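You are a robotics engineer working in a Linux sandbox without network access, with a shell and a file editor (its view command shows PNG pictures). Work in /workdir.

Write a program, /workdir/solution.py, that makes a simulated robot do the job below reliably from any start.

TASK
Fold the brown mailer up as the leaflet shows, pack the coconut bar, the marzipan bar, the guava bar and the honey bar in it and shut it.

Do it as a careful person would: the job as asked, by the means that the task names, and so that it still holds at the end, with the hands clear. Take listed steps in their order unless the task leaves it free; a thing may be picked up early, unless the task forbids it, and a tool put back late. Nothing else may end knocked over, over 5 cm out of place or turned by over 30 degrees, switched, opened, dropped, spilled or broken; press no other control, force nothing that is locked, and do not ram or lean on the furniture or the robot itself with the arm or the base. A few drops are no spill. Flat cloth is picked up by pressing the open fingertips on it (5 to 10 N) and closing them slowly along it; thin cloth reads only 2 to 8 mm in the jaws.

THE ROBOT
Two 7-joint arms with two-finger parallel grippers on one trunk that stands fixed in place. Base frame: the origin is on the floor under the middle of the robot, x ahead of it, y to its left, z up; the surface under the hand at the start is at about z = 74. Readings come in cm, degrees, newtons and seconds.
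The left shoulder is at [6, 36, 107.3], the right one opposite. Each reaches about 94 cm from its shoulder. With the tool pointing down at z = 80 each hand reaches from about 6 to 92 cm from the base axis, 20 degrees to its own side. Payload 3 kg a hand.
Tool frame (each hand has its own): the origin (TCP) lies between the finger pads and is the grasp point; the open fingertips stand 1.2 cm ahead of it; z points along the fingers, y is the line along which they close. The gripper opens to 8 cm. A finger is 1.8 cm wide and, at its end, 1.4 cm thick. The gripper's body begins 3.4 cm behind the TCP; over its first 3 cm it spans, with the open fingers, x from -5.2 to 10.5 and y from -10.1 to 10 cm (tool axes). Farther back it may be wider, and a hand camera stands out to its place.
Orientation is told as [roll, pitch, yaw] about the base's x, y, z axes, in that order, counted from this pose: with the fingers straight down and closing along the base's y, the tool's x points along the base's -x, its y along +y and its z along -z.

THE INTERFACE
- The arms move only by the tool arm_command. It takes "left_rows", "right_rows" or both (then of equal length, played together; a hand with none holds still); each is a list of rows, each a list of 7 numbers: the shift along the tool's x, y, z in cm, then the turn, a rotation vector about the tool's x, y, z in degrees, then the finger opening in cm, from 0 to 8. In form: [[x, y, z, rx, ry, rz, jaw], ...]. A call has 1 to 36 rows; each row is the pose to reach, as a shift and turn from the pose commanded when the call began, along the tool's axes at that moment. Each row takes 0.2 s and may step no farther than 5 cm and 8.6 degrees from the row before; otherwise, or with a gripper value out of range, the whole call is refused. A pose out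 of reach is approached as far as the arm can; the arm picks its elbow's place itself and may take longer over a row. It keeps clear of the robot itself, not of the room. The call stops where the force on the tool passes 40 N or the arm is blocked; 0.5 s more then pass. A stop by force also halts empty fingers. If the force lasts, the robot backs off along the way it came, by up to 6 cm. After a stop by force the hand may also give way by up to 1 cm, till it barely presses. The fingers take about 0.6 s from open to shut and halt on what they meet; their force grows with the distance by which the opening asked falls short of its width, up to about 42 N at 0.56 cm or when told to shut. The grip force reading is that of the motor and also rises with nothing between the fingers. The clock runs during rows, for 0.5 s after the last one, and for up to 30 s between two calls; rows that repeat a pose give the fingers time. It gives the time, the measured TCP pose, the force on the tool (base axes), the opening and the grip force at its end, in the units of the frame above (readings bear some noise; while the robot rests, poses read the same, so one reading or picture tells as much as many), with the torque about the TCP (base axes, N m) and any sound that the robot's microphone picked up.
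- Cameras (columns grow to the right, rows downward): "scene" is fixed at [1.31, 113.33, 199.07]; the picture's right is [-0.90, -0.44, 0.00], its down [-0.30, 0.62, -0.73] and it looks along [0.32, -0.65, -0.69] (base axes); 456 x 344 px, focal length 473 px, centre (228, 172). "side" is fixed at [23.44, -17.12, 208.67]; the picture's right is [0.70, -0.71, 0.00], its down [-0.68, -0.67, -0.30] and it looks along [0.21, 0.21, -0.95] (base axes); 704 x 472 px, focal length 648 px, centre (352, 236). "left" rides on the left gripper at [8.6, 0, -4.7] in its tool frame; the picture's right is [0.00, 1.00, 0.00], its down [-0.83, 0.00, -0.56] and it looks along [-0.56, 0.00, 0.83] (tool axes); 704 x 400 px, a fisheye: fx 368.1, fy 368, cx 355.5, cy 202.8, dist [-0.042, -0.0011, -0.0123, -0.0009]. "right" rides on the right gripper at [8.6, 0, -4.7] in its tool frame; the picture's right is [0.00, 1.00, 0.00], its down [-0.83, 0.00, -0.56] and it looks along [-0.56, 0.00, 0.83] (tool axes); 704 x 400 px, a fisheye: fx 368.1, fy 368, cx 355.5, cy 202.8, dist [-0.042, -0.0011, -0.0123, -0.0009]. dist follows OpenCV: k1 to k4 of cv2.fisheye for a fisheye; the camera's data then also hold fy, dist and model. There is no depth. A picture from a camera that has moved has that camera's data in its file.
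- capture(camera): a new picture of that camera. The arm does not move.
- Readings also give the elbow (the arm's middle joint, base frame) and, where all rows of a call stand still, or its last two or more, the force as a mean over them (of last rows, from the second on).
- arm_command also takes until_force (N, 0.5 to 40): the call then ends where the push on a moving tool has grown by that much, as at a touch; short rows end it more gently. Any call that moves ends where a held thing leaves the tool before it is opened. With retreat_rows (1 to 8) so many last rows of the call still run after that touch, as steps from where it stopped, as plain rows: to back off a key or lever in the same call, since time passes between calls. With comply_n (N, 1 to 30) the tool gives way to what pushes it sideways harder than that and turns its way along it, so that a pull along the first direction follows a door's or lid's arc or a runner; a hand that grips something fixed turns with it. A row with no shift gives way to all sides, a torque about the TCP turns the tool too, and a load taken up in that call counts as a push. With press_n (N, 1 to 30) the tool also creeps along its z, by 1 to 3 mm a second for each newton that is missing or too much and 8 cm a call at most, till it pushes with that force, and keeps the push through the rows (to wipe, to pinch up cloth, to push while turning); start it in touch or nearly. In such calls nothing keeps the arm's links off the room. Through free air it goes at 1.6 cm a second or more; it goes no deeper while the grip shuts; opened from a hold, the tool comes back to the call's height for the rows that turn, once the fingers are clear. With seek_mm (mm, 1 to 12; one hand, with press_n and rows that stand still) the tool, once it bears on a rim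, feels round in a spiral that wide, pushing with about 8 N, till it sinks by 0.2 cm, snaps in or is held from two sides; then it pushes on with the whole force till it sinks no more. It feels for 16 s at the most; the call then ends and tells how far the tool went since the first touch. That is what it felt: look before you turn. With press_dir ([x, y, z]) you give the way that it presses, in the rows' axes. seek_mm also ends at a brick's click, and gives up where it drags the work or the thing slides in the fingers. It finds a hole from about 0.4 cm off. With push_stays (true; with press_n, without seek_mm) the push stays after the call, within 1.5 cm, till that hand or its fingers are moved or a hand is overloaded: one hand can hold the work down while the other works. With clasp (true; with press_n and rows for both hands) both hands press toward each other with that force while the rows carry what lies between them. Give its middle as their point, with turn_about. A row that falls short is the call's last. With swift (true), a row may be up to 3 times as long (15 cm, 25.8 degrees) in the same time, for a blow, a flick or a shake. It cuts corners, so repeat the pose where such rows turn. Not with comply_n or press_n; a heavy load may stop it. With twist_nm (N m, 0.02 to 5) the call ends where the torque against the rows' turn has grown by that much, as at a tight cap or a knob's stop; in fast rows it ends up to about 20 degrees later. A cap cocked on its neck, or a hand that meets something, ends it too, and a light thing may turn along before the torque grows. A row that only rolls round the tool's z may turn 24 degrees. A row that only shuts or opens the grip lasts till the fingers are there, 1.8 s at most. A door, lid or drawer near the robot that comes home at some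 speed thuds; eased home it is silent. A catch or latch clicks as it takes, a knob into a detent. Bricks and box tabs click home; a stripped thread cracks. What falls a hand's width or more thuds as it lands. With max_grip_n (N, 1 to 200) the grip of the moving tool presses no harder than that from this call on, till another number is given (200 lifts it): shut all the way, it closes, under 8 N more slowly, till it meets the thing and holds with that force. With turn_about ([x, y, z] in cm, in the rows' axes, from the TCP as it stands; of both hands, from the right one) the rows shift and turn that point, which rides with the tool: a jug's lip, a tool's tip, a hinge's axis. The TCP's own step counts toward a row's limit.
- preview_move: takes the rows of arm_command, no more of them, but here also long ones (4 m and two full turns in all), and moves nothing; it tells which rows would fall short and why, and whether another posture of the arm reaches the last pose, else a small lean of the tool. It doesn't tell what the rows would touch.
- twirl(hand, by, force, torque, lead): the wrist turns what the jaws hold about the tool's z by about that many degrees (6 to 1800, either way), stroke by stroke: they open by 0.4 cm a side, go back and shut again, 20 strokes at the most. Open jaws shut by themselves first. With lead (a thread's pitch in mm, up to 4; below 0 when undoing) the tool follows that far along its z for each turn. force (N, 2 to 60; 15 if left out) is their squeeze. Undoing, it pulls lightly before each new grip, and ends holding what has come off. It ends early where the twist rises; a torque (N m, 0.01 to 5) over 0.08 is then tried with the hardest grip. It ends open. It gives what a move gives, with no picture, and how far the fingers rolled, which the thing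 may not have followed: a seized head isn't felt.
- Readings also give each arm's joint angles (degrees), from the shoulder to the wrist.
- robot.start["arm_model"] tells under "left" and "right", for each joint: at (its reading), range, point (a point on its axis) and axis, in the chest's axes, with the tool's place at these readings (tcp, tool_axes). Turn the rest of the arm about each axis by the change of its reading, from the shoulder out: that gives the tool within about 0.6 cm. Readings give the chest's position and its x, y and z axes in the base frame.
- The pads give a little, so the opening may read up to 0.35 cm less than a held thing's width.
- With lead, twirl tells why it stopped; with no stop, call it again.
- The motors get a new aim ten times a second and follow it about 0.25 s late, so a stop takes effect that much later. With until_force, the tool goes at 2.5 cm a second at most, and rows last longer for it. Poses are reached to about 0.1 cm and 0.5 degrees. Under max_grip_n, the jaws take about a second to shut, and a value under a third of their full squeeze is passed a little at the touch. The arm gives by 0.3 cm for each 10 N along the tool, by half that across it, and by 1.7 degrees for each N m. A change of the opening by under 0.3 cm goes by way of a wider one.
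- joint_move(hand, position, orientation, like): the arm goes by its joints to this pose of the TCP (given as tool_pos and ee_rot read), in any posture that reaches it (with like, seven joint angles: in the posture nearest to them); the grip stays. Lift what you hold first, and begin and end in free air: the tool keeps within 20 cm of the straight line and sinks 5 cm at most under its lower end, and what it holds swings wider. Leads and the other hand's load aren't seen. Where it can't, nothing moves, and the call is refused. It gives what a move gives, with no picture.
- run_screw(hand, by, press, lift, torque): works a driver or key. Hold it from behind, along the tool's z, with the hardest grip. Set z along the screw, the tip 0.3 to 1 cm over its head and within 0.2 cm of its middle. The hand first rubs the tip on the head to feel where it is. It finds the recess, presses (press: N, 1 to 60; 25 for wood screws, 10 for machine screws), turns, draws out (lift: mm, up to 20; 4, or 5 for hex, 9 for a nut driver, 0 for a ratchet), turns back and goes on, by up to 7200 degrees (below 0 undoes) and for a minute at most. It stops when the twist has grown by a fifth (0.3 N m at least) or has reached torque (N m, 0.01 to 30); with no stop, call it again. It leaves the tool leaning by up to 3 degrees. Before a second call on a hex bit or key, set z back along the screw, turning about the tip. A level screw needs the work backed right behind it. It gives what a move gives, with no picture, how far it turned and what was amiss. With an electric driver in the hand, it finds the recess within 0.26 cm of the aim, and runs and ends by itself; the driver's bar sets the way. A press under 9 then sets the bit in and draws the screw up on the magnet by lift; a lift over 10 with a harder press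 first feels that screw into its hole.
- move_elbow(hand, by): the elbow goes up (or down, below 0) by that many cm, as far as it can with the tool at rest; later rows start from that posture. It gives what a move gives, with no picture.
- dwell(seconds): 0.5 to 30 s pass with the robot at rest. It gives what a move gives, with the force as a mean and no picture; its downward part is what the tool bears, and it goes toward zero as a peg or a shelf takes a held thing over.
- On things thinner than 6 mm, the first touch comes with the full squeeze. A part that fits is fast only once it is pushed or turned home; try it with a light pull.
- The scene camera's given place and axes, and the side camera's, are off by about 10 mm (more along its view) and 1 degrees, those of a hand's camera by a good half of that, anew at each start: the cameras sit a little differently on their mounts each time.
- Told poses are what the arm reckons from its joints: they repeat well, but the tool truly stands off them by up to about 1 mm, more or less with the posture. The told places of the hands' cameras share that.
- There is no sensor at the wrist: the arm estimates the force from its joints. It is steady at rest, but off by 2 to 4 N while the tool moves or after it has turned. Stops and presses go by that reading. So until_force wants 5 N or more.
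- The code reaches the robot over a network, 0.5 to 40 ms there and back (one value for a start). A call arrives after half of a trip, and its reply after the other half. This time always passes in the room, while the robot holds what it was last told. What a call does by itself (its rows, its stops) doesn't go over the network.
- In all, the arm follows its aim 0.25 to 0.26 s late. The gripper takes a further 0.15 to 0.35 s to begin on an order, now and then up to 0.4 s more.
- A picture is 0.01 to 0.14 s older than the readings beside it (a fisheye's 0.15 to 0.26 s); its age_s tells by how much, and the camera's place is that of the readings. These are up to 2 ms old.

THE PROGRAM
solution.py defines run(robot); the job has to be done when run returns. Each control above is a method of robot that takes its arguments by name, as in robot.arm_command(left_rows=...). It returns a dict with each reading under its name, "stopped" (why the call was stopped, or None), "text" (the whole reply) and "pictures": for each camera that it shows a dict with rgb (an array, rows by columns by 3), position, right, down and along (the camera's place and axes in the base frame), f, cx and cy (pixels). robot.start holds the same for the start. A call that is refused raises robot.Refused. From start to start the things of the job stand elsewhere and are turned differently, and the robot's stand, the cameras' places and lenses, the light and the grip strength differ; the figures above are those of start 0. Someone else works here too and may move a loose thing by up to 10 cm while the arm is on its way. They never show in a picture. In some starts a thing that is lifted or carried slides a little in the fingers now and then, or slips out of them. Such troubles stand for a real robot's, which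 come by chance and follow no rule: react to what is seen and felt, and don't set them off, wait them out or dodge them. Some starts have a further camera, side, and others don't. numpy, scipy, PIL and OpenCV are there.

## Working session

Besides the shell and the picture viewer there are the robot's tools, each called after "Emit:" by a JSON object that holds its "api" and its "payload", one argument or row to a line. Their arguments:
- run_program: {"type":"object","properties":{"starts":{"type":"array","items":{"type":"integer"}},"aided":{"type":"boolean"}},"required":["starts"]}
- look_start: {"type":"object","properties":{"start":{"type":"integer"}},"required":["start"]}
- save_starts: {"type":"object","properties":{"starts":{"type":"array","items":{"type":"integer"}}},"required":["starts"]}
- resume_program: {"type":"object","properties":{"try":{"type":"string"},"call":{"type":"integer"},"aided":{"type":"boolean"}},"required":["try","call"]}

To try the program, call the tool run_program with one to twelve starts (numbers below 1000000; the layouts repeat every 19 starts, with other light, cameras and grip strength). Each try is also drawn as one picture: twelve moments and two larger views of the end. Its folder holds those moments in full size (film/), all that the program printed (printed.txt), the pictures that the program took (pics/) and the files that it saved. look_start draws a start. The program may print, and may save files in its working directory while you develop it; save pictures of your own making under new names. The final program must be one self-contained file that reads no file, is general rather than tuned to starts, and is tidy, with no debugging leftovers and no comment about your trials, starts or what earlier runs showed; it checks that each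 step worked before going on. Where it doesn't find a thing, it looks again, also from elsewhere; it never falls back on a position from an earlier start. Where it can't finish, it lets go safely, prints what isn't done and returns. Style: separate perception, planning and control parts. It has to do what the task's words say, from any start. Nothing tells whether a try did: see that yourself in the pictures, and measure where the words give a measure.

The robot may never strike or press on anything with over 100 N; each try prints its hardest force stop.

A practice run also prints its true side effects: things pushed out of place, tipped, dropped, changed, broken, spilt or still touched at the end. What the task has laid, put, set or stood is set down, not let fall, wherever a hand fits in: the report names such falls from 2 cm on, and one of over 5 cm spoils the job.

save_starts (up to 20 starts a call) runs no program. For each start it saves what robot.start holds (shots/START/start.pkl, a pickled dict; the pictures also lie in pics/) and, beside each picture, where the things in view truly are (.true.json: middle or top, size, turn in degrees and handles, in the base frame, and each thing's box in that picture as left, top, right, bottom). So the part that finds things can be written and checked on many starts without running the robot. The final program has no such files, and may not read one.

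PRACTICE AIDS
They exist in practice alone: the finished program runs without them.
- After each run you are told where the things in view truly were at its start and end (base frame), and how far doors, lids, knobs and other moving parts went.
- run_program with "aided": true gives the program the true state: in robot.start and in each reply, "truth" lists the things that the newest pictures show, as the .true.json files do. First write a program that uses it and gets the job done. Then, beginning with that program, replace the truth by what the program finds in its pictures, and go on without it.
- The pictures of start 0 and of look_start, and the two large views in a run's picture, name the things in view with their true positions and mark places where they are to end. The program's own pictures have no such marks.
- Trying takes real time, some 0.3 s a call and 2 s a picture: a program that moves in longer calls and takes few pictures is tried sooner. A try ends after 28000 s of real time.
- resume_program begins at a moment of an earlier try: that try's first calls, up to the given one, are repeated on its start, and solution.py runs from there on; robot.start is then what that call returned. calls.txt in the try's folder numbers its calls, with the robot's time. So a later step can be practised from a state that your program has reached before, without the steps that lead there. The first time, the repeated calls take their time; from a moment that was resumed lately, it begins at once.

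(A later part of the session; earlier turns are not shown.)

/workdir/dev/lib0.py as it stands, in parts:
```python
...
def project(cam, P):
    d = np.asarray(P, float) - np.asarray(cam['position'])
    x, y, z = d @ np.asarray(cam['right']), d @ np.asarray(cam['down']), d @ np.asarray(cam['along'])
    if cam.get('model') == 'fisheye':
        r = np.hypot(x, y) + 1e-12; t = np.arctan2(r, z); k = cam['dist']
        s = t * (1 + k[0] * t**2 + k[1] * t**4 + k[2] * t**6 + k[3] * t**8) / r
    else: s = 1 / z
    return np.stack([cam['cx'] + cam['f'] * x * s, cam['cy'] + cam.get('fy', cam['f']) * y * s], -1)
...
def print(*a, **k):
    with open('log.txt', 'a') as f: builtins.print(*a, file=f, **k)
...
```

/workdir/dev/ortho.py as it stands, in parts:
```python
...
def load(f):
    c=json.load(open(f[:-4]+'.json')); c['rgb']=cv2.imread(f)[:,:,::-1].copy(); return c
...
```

```bash
cd /workdir && ls && cat dev/lib0.py && ls dev runs v
```

```text
dev
pics
runs
shots
solution.py
start0
v
import numpy as np, cv2, json, pickle
from scipy.spatial.transform import Rotation as Rot, Slerp
R0 = np.diag([-1., 1., -1.])
def rpy2R(rpy): return Rot.from_euler('xyz', rpy, degrees=True).as_matrix() @ R0
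def R2rpy(R): return Rot.from_matrix(R @ R0.T).as_euler('xyz', degrees=True)
def rot(axis, deg):
    a = np.array(axis, float); return Rot.from_rotvec(a / np.linalg.norm(a) * np.radians(deg)).as_matrix()
def V(*a): return np.array(a, float)
H = ('left', 'right')
class Bot:
    def __init__(s, robot):
        s.r = robot; s.last = robot.start; s.cmd = {}; s.n = 0
        for h in H: s.sync(h, True)
    def meas(s, h): return V(*s.last[h + '_tool_pos']), rpy2R(s.last[h + '_ee_rot'])
    def sync(s, h, jaw=False):
        p, R = s.meas(h)
        s.cmd[h] = (p, R, float(np.clip(s.last[h + '_gripper_width'], 0, 8)) if jaw else s.cmd[h][2])
    def play(s, paths, **kw):
        n = len(next(iter(paths.values())))
        for i in range(0, n, 36):
            a = {}
            for h, path in paths.items():
                p0, Q, _ = s.cmd[h]
                a[h + '_rows'] = [[*map(float, Q.T @ (p - p0)), *map(float, Rot.from_matrix(Q.T @ R).as_rotvec(degrees=True)), float(j)] for p, R, j in path[i:i + 36]]
            s.last = s.r.arm_command(**a, **kw); s.n += 1
            odd = [l for l in s.last['text'].split('\n') if not l.startswith(('clock', 'left_', 'right_', 'chest', 'left joints', 'right joints'))]
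            if odd: print('  !!', s.n, odd)
            for h, path in paths.items():
                s.cmd[h] = path[i:i + 36][-1]
                if 'press_n' in kw or 'comply_n' in kw or any('short' in l and h in l for l in odd): s.sync(h)
            if s.last['stopped']:
                for h in H: s.sync(h)
                if 'until_force' not in kw and getattr(s,'strict',1): raise Halt()
                break
        return s.last
    def go(s, left=None, right=None, v=4., w=8., hold=0, **kw):
        tg = {h: (t if isinstance(t, list) else [t]) for h, t in zip(H, (left, right)) if t is not None}
        paths = {h: [] for h in tg}; cur = {h: s.cmd[h] for h in tg}
        for k in range(len(next(iter(tg.values())))):
            nx = {}; n = 1
            for h in tg:
                t = tuple(tg[h][k]) + (None,) * 3
                nx[h] = tuple(cur[h][i] if t[i] is None else t[i] for i in range(3))
                n = max(n, int(np.ceil(np.linalg.norm(nx[h][0] - cur[h][0]) / v)), int(np.ceil(np.degrees(Rot.from_matrix(cur[h][1].T @ nx[h][1]).magnitude()) / w)))
            for h in tg:
                a, b = cur[h], nx[h]; rv = Rot.from_matrix(a[1].T @ b[1]).as_rotvec()
                for i in range(1, n + 1):
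                    f = i / n
                    paths[h].append((a[0] + (b[0] - a[0]) * f, a[1] @ Rot.from_rotvec(rv * f).as_matrix(), a[2] + (b[2] - a[2]) * f))
            cur = nx
        for h in tg: paths[h] += [paths[h][-1]] * hold
        return s.play(paths, **kw)
def project(cam, P):
    d = np.asarray(P, float) - np.asarray(cam['position'])
    x, y, z = d @ np.asarray(cam['right']), d @ np.asarray(cam['down']), d @ np.asarray(cam['along'])
    if cam.get('model') == 'fisheye':
        r = np.hypot(x, y) + 1e-12; t = np.arctan2(r, z); k = cam['dist']
        s = t * (1 + k[0] * t**2 + k[1] * t**4 + k[2] * t**6 + k[3] * t**8) / r
    else: s = 1 / z
    return np.stack([cam['cx'] + cam['f'] * x * s, cam['cy'] + cam.get('fy', cam['f']) * y * s], -1)
CAM_P = V(8.6, 0, -4.7); CAM_R = np.array([[0, 1, 0], [-.827, 0, -.562], [-.562, 0, .827]]).T
def campose(eye, at, down):
    a = at - eye; a /= np.linalg.norm(a); d = down - a * (down @ a); d /= np.linalg.norm(d)
    R = Rot.from_matrix(np.array([np.cross(d, a), d, a]).T @ CAM_R.T).as_matrix()
    return eye - R @ CAM_P, R
SHORT = {'front wall':'F','back wall':'B','lid':'L','tuck flap':'T','left front ear':'lfe','right front ear':'rfe','left back ear':'lbe','right back ear':'rbe','left outer wall':'lo','right outer wall':'ro','left wall top':'lt','right wall top':'rt','left inner wall':'li','right inner wall':'ri','left lid wing':'lw','right lid wing':'rw'}
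def tr(r): return {t['name']: t for t in r.get('truth', [])}
def angles(r): return {SHORT[n[13:]]: t['now'] for n, t in tr(r).items() if 'now' in t}
class Frame:
    def __init__(s, x, y, yaw, z=74.): s.o = V(x, y, z); s.R = rot([0,0,1], yaw); s.yaw = yaw
    def p(s, *a): return s.o + s.R @ V(*a)
    def inv(s, p): return s.R.T @ (V(*p) - s.o)
    def ori(s, z, x):
        z = V(*z); z /= np.linalg.norm(z); x = V(*x); x -= z * (x @ z); x /= np.linalg.norm(x)
        return s.R @ np.array([x, np.cross(z, x), z]).T
    def at(s, p, R, tip=(0,0,1.2), jaw=None): return (s.p(*p) - R @ V(*tip), R, jaw)
def true_frame(r):
    t = tr(r); m = t['brown mailer']; return Frame(m['centre'][0], m['centre'][1], m['yaw'])
def rep(b, F, tag='', hs=H):
    r = b.last; m = tr(r).get('brown mailer', {})
    s = ' '.join(f"{h[0]}:{np.round(F.inv(r[h+'_tool_pos']),2).tolist()} f{np.round(F.R.T@V(*r[h+'_force'])).astype(int).tolist()}" for h in hs)
    snd = [l for l in r['text'].split('\n') if 'sound' in l or 'hear' in l]
    print(tag, s.replace(', ', ','), '|', ' '.join(f'{k}={v:.0f}' for k, v in sorted(angles(r).items()) if abs(v) > .6), '|', m.get('centre'), m.get('yaw'), m.get('tilt'), *snd)
def cs(a): return np.cos(np.radians(a)), np.sin(np.radians(a))
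import builtins, os
def print(*a, **k):
    with open('log.txt', 'a') as f: builtins.print(*a, file=f, **k)
def variant():
    return int(os.getcwd().split('start')[-1].split('_')[0]) // 19
class Halt(Exception): pass
def run(robot):
    try: main(robot)
    except Halt:
        print('HALT'); robot.capture(camera='left'); robot.capture(camera='right')
def g(r,h='right'): print('    jaw',r[h+'_gripper_width'],r[h+'_finger_force'],r[h+'_moment'])
dev:
e1.py
e2.py
e3.py
e4.py
e5.py
e6.py
e7.py
e8.py
lib0.py
mont.py
ortho.py

runs:
002_start0
003_start0
004_start0
005_start0
005_start19
005_start38
006_start0
006_start19
006_start38
007_start0
007_start19
007_start38
008_start0
008_start19
008_start38
008_start57
009_start0
009_start19

v:
a.png
b.png
```

View /workdir/start0/pics/000_scene.png

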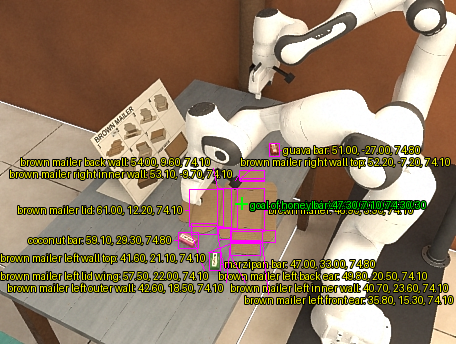

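View /workdir/start0/pics/000_side.png

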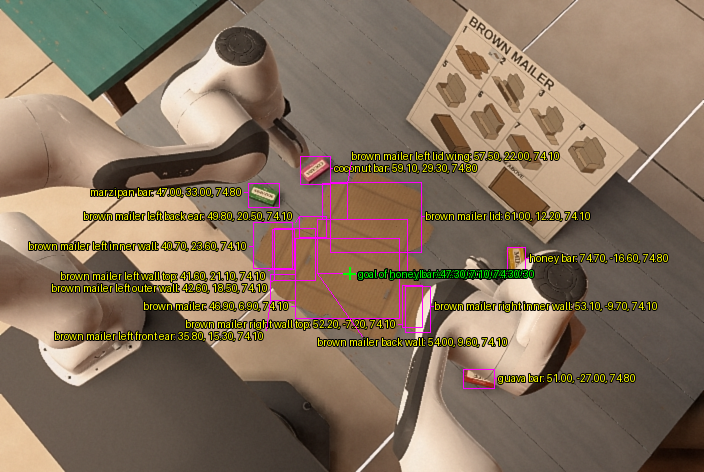

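```bash
cd /workdir && ls runs/003_start0/pics runs/002_start0/pics && cat shots/0/pics/*side.true.json | head -c 3500; cat dev/mont.py dev/ortho.py dev/e8.py
```

```text
runs/002_start0/pics:
000_left.json
000_left.png
000_right.json
000_right.png
000_scene.json
000_scene.png
000_side.json
000_side.png
002_right.json
002_right.png
004_right.json
004_right.png
007_right.json
007_right.png
009_right.json
009_right.png
011_side.json
011_side.png

runs/003_start0/pics:
000_left.json
000_left.png
000_right.json
000_right.png
000_scene.json
000_scene.png
000_side.json
000_side.png
002_left.json
002_left.png
004_left.json
004_left.png
007_left.json
007_left.png
011_left.json
011_left.png
013_left.json
013_left.png
016_left.json
016_left.png
018_left.json
018_left.png
{"time_s": 0.0, "things": [{"name": "brown mailer", "centre": [46.9, 6.9, 74.1], "size": [19.6, 10.3, 0.3], "yaw": -70.0, "tilt": 0, "foot_top_z": [74.0, 74.3], "box": [295, 238, 399, 318]}, {"name": "coconut bar", "centre": [59.1, 29.3, 74.8], "size": [6.0, 3.2, 1.7], "yaw": 174.0, "tilt": 0, "foot_top_z": [74.0, 75.7], "box": [300, 156, 330, 184]}, {"name": "brown mailer inside", "top": [47.3, 7.1, 74.3], "size": [15.2, 7.6], "yaw": -70.0}, {"name": "marzipan bar", "centre": [47.0, 33.0, 74.8], "size": [6.0, 3.2, 1.7], "yaw": 114.0, "tilt": 0, "foot_top_z": [74.0, 75.7], "box": [248, 183, 279, 207]}, {"name": "guava bar", "centre": [51.0, -27.0, 74.8], "size": [6.0, 3.2, 1.7], "yaw": 122.0, "tilt": 0, "foot_top_z": [74.0, 75.7], "box": [463, 369, 494, 388]}, {"name": "honey bar", "centre": [74.7, -16.6, 74.8], "size": [6.0, 3.2, 1.7], "yaw": -131.0, "tilt": 0, "foot_top_z": [74.0, 75.7], "box": [507, 247, 525, 274]}, {"name": "brown mailer left back ear", "centre": [49.8, 20.5, 74.1], "handles": [[48.8, 22.0, 74.1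]], "moves": "turns", "axis": [0.94, 0.35, 0.0], "pivot": [50.8, 18.5, 74.1], "now": 0.0, "shut_open": [90.0, 0.0], "box": [299, 216, 326, 237]}, {"name": "brown mailer left lid wing", "centre": [57.5, 22.0, 74.1], "handles": [[58.0, 23.8, 74.1]], "moves": "turns", "axis": [0.94, 0.35, 0.0], "pivot": [57.8, 20.3, 74.1], "now": 0.0, "shut_open": [90.0, 0.0], "box": [322, 183, 347, 219]}, {"name": "brown mailer left inner wall", "centre": [40.7, 23.6, 74.1], "handles": [[40.1, 25.1, 74.1]], "moves": "turns", "axis": [0.94, 0.35, 0.0], "pivot": [41.5, 21.4, 74.1], "now": 0.0, "shut_open": [90.0, 0.0], "box": [253, 222, 292, 268]}, {"name": "brown mailer left wall top", "centre": [41.6, 21.1, 74.1], "moves": "turns", "axis": [0.94, 0.35, 0.0], "pivot": [41.8, 20.7, 74.1], "now": 0.0, "shut_open": [90.0, 0.0], "box": [272, 229, 294, 269]}, {"name": "brown mailer left outer wall", "centre": [42.6, 18.5, 74.1], "moves": "turns", "axis": [0.94, 0.35, 0.0], "pivot": [43.5, 16.2, 74.1], "now": -0.0, "shut_open": [90.0, 0.0], "box": [274, 228, 315, 280]}, {"name": "brown mailer right inner wall", "centre": [53.1, -9.7, 74.1], "handles": [[53.7, -11.3, 74.1]], "moves": "turns", "axis": [-0.94, -0.35, 0.0], "pivot": [52.3, -7.5, 74.1], "now": 0.0, "shut_open": [90.0, 0.0], "box": [405, 286, 430, 332]}, {"name": "brown mailer right wall top", "centre": [52.2, -7.2, 74.1], "moves": "turns", "axis": [-0.94, -0.35, 0.0], "pivot": [52.0, -6.9, 74.1], "now": 0.0, "shut_open": [90.0, 0.0], "box": [402, 285, 422, 327]}, {"name": "brown mailer left front ear", "centre": [35.8, 15.3, 74.1], "handles": [[35.6, 17.1, 74.1]], "moves": "turns", "axis": [0.94, 0.35, 0.0], "pivot": [36.4, 13.2, 74.1], "now": -0.0, "shut_open": [90.0, 0.0], "box": [270, 274, 295, 300]}, {"name": "brown mailer back wall",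 "centre": [54.0, 9.6, 74.1], "moves": "turns", "axis": [0.35, -0.94, 0.0], "pivot": [51.7, 8.7, 74.1], "now": -0.0, "shut_open": [90.0, 0.0], "box": [317, 219, 407, 273]}, {"name": "brown mailer lid", "centre": [61.0, 12.2, 74.1], "moves": "turns", "axis": [0.35, -0.94, 0.0], "pivot": [56.3, 10.4, 74.1], "now": -0.0, "shut_open": [90.0, 0.0], "box": [330, 182, 421, 252]}]}#!/usr/bin/env python3
# usage: mont.py out cols width files...   (hand camera pictures are turned by 180 deg)
import sys,cv2,numpy as np,os
out,cols,w=sys.argv[1],int(sys.argv[2]),int(sys.argv[3]); ims=[]
for f in sys.argv[4:]:
    im=cv2.imread(f)
    if f.endswith(('_left.png','_right.png')): im=im[::-1,::-1]
    im=cv2.resize(im,(w,int(im.shape[0]*w/im.shape[1])),interpolation=cv2.INTER_AREA if w<im.shape[1] else cv2.INTER_CUBIC)
    cv2.putText(im,os.path.basename(f)[:-4],(5,16),0,.5,(0,255,255),1); ims.append(im)
h=max(i.shape[0] for i in ims); ims=[np.pad(i,((0,h-i.shape[0]),(0,0),(0,0))) for i in ims]
while len(ims)%cols: ims.append(ims[0]*0)
cv2.imwrite(out,np.vstack([np.hstack(ims[i:i+cols]) for i in range(0,len(ims),cols)]))
import sys; sys.path.insert(0,'/workdir/dev')
from lib0 import *
def load(f):
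    c=json.load(open(f[:-4]+'.json')); c['rgb']=cv2.imread(f)[:,:,::-1].copy(); return c
if __name__=='__main__':
    c=load(sys.argv[1]); S=32
    xs=np.arange(-22,22,1/S); ys=np.arange(26,-12,-1/S); X,Y=np.meshgrid(xs,ys)
    a=np.radians(-69.6); P=np.stack([46.9+X*np.cos(a)-Y*np.sin(a),6.93+X*np.sin(a)+Y*np.cos(a),X*0+74.3],-1)
    uv=project(c,P).astype(np.float32); im=cv2.remap(c['rgb'][:,:,::-1].copy(),uv[...,0],uv[...,1],cv2.INTER_CUBIC)
    for x in range(-20,21,5):
        for y in range(-10,26,5):
            cv2.drawMarker(im,(int((x+22)*S),int((26-y)*S)),(255,0,0),0,8)
    cv2.imwrite('v/b.png',im)
def main(robot):
    b = Bot(robot); F = Frame(46.9, 6.93, -69.7); k=variant()
    T=(-.9,0,1.2)
    if k==0:
        R1 = F.ori((0,0,-1),(1,0,0)); RR=rot(F.R[:,0],1.)@R1; TI=(0,-2.9,1.2)
        b.go(left=[(V(50,30,100),)]*2,right=[F.at((3.2,-4.6,10),RR,TI,5.8),F.at((3.2,-4.6,1),RR,TI,5.8)]); robot.capture(camera='right')
        b.go(right=F.at((3.2,-4.6,0),RR,TI,5.8),v=.5); rep(b,F,0,['right'])
        r=b.go(right=(None,None,3.5),hold=1,max_grip_n=7); rep(b,F,0,['right']); g(r)
        b.go(right=F.at((3.2,-4.6,-.6),RR,TI),v=.3,max_grip_n=14); rep(b,F,0,['right']); g(b.last)
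        p0=b.cmd['right'][0]; pv=F.p(3.2,-3.9,-.6)
        for a in (5,10,15,20,26,32):
            Q=rot(F.R[:,0],-a)
            r=b.go(right=(pv+Q@(p0-pv),Q@RR),w=2); rep(b,F,a,['right']); g(r)
        robot.capture(camera='right')
        r=b.go(right=(b.cmd['right'][0]+V(0,0,1.3),None,8),hold=3); rep(b,F,'open',['right'])
        RL = F.ori((0,-.64,-.77),(0,-1,0)); R2=F.ori((0,.4,-.9),(0,-1,0))
        b.go(right=[F.at((3,-9,8),RR,T),F.at((5,-12,6),R2,T,0)])
        b.go(left=[F.at((0,4,10),RL,T,0),F.at((0,4,1),RL,T,0)])
        b.go(left=F.at((0,4,-.6),RL,T,0),v=.5); F=true_frame(b.last)
        def arc(a,r=4.2): return F.at((5,-5.15-r*cs(a)[0]-.15*cs(a)[1],.15+r*cs(a)[1]-.15*cs(a)[0]),R2,T if a<150 else (.9,0,1.2))
        b.go(right=F.at((5,-11,.8),R2,T))
        b.go(right=F.at((5,-9.5,.8),R2,T),v=.4); rep(b,F,'in')
        lo=15
        for a in (45,90,135,175):
            b.go(right=[arc(x) for x in range(lo,a,10)]+[arc(a)],hold=4); rep(b,F,a)
            if angles(b.last)['F']<10: break
            lo=max(10,int(a*.6)-25)
            b.go(right=[arc(x) for x in range(a,lo,-15)]+[arc(lo)],hold=4); rep(b,F,'back')
        else: b.last=robot.dwell(seconds=8); rep(b,F,'dw')
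    else:
        b.strict=0
        R1 = F.ori((0,0,-1),(0,-1,0)); R2=F.ori((0,-.5,-.87),(0,-1,0)); R3=rot(F.R[:,1],15)@R1
        b.go(left=(V(50,40,100),),right=F.at((0,0,10),R1,jaw=0)); robot.capture(camera='right')
        for nm,R,tip,x in (('flat',R1,(0,0,1.2),0),('tilt',R2,T,0),('side',R3,(0,-1.4,1.2),0),('table',R1,(0,0,1.2),26)):
            b.go(right=F.at((x,0,1.5),R,tip),hold=3); rep(b,F,nm,['right'])
            z=-.1 if x==0 else -.4
            b.go(right=F.at((x,0,z),R,tip),v=.5,hold=2); rep(b,F,'press',['right'])
            for d in ((1.5,0),(0,0),(0,1.5),(0,0)):
                b.go(right=F.at((x+d[0],d[1],z),R,tip),v=.3); rep(b,F,d,['right'])
            b.go(right=F.at((x,0,1.5),R,tip))
```

```bash
cd /workdir && python dev/mont.py v/a.png 2 704 runs/003_start0/pics/002_left.png runs/003_start0/pics/004_left.png runs/003_start0/pics/007_left.png runs/003_start0/pics/011_left.png runs/003_start0/pics/013_left.png runs/003_start0/pics/016_left.png runs/003_start0/pics/018_left.png runs/002_start0/pics/004_right.png
```

```text
(no output)
```

View /workdir/v/a.png

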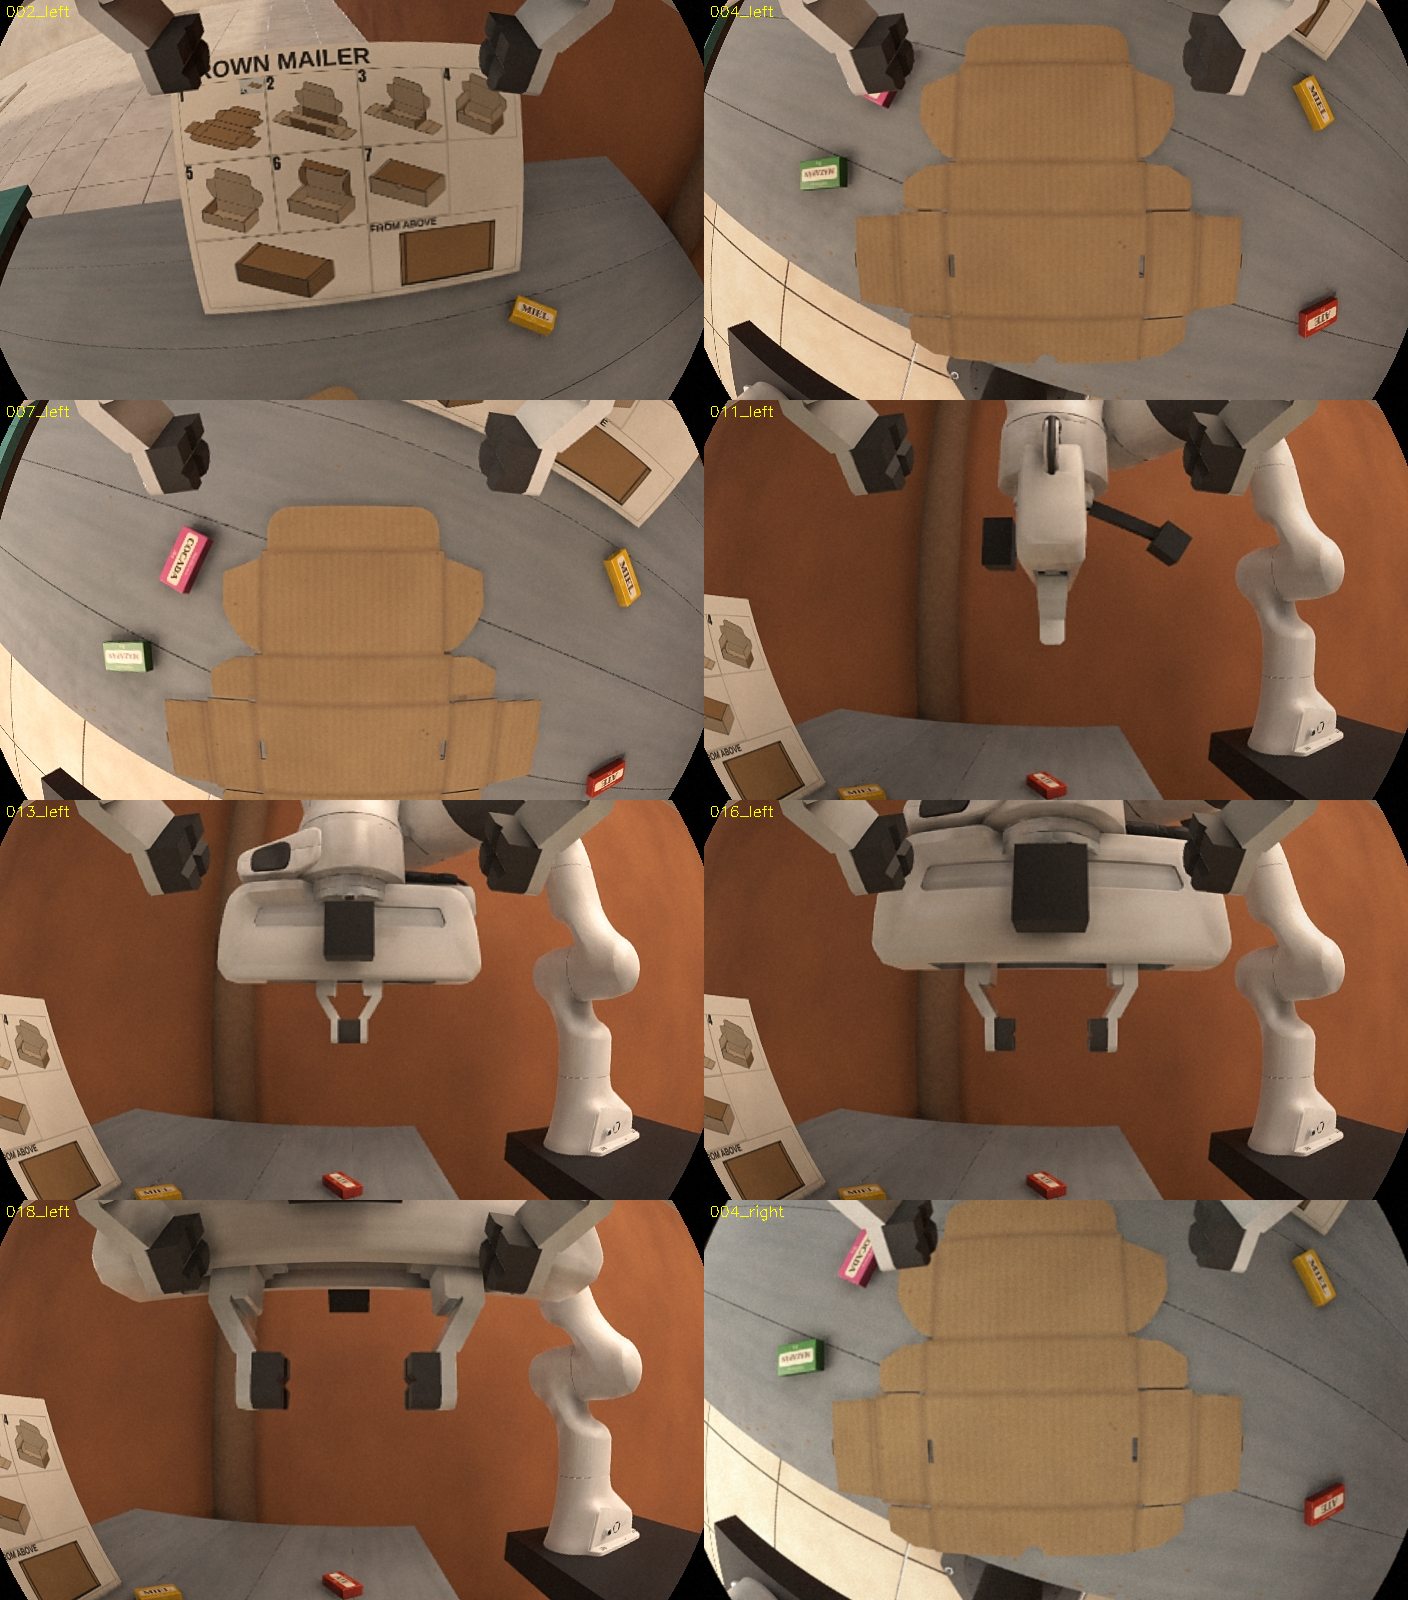

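```bash
cd /workdir && cat > dev/top.py <<'E'
import sys; sys.path.insert(0,'/workdir/dev')
from lib0 import *
from builtins import print
S=3.2
def top(c):
    xs=np.arange(105,0,-1/S); ys=np.arange(75,-75,-1/S); Y,X=np.meshgrid(ys,xs)
    uv=project(c,np.stack([X,Y,X*0+74],-1)).astype(np.float32)
    im=cv2.remap(c['rgb'][:,:,::-1].copy(),uv[...,0],uv[...,1],cv2.INTER_LINEAR)
    for x in range(0,101,20):
        for y in range(-60,61,20): cv2.drawMarker(im,(int((75-y)*S),int((105-x)*S)),(255,255,0) if y else (0,0,255),0,5)
    return im
ims=[]
for k in map(int,sys.argv[1:]):
    s=pickle.load(open(f'shots/{k}/start.pkl','rb')); im=top(s['pictures']['side']); cv2.putText(im,str(k),(5,20),0,.7,(0,255,255),2); ims.append(im)
cv2.imwrite('v/a.png',np.vstack([np.hstack(ims[i:i+4]) for i in range(0,len(ims),4)]))
E
python dev/top.py 0 1 2 3 4 5 6 7 8 9 10 11 12 13 14 15 16 17 18 0
```

```text
(no output)
```

View /workdir/v/a.png

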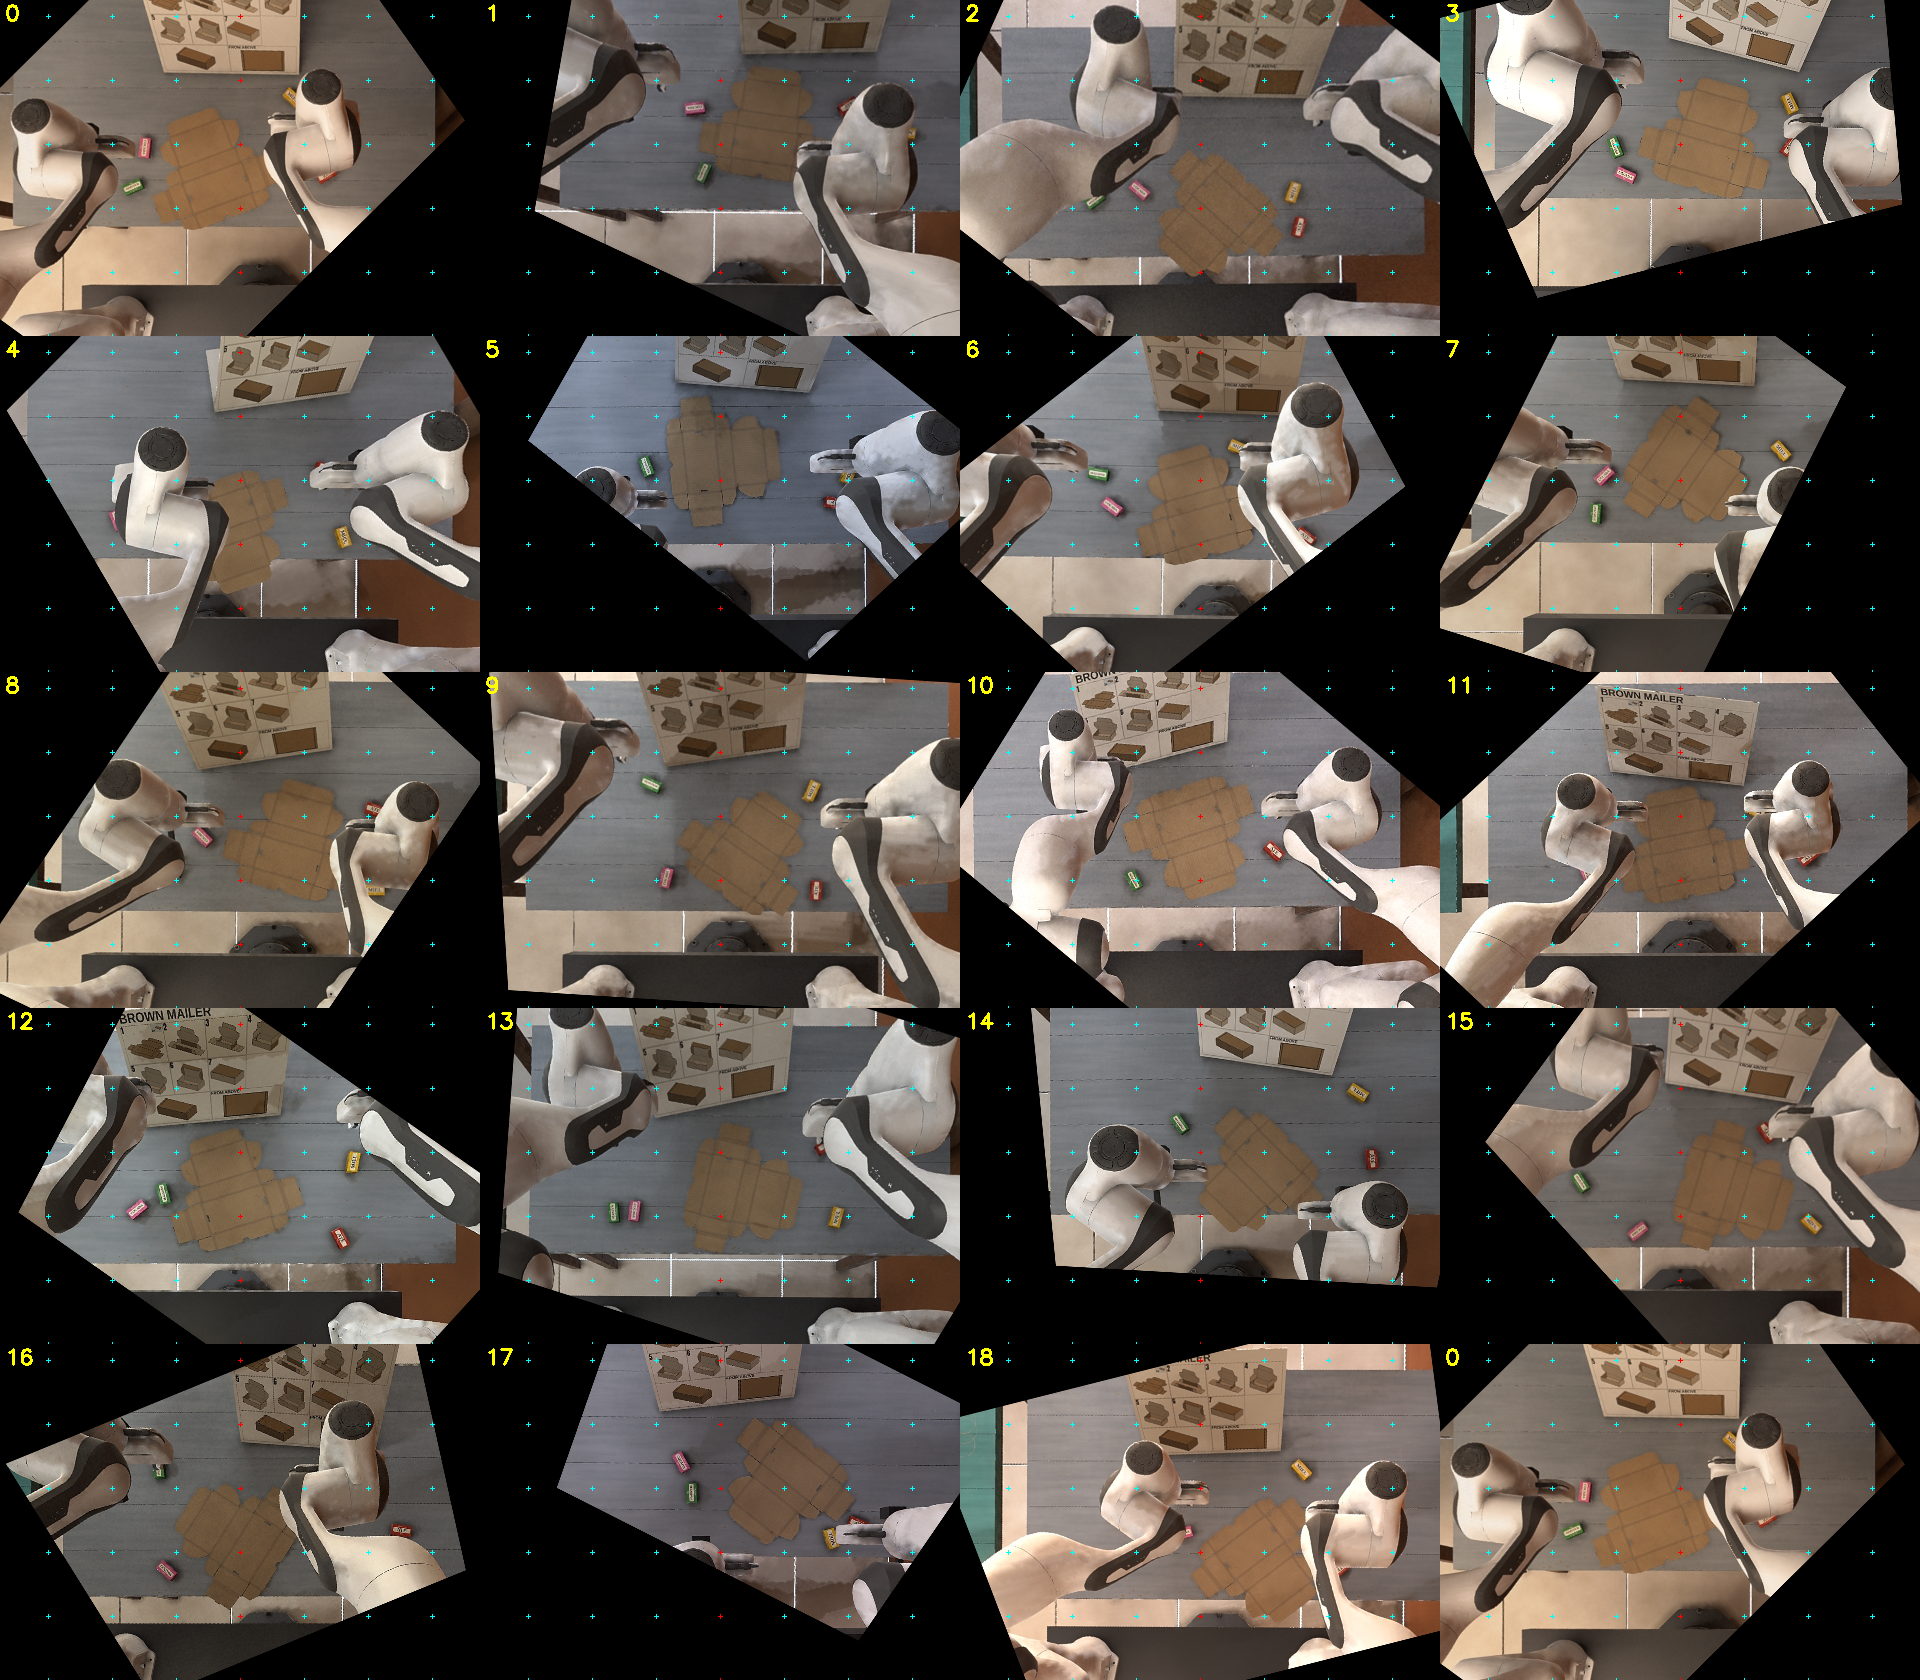

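```bash
cd /workdir
python - <<'E'
import pickle
s=pickle.load(open('shots/0/start.pkl','rb'))
print(s.keys()); print(s['arm_model']['right']); print(s['text'][-900:])
E
```

```text
dict_keys(['stopped', 'text', 'clock', 'left_tool_pos', 'left_ee_rot', 'left_force', 'left_moment', 'left_gripper_width', 'left_finger_force', 'left_joint angles', 'left_elbow', 'right_tool_pos', 'right_ee_rot', 'right_force', 'right_moment', 'right_gripper_width', 'right_finger_force', 'right_joint angles', 'right_elbow', 'chest position', 'chest axes', 'pictures', 'arm_model'])
{'at': [10.67, -6.54, 5.6, 127.86, 0.73, 58.63, 15.87], 'range': [[-164.0, 164.0], [-99.0, 99.0], [-164.0, 164.0], [6.0, 174.0], [-164.0, 164.0], [-33.0, 179.0], [-209.0, 119.0]], 'point': [[6.0, -36.0, 0.0], [6.0, -36.0, 0.0], [2.46, -36.67, 31.39], [10.33, -34.36, 32.33], [45.98, -24.13, 19.39], [45.98, -24.13, 19.39], [54.45, -21.73, 8.7]], 'axis': [[0.0, 0.0, 1.0], [-0.1851, 0.9827, 0.0], [-0.1119, -0.0211, 0.9935], [-0.2795, 0.9601, -0.0111], [0.8215, 0.2332, -0.5203], [-0.2732, 0.962, -0.0002], [0.0003, -0.0002, -1.0]], 'slides': [False, False, False, False, False, False, False], 'tcp': [54.45, -21.73, -1.3], 'tool_axes': [[-1.0, 0.0002, -0.0003], [0.0002, 1.0, -0.0002], [0.0003, -0.0002, -1.0]]}
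clock: 0.0
left_tool_pos: [50.03, 30.18, 103.48]
left_ee_rot: [0.0, 0.0, 0.0]
left_force: [0.0, 0.0, 0.0]
left_moment: [0.0, 0.0, 0.0]
left_gripper_width: 8.01
left_finger_force: 0.0
left_joint angles: [3.0, -15.3, 4.4, 141.1, 1.4, 54.2, 6.4]
left_elbow: [5.6, 35.4, 139.99]
right_tool_pos: [54.44, -21.74, 105.99]
right_ee_rot: [0.0, 0.0, 0.0]
right_force: [0.0, 0.0, 0.0]
right_moment: [0.0, 0.0, 0.0]
right_gripper_width: 8.01
right_finger_force: 0.1
right_joint angles: [10.7, -6.5, 5.6, 127.9, 0.7, 58.6, 15.9]
right_elbow: [10.29, -34.41, 139.6]
chest position: [-0.0, -0.0, 107.31]
chest axes: [[1.0, -0.0002, 0.0], [0.0002, 1.0, 0.0], [0.0, 0.0, 1.0]]
```

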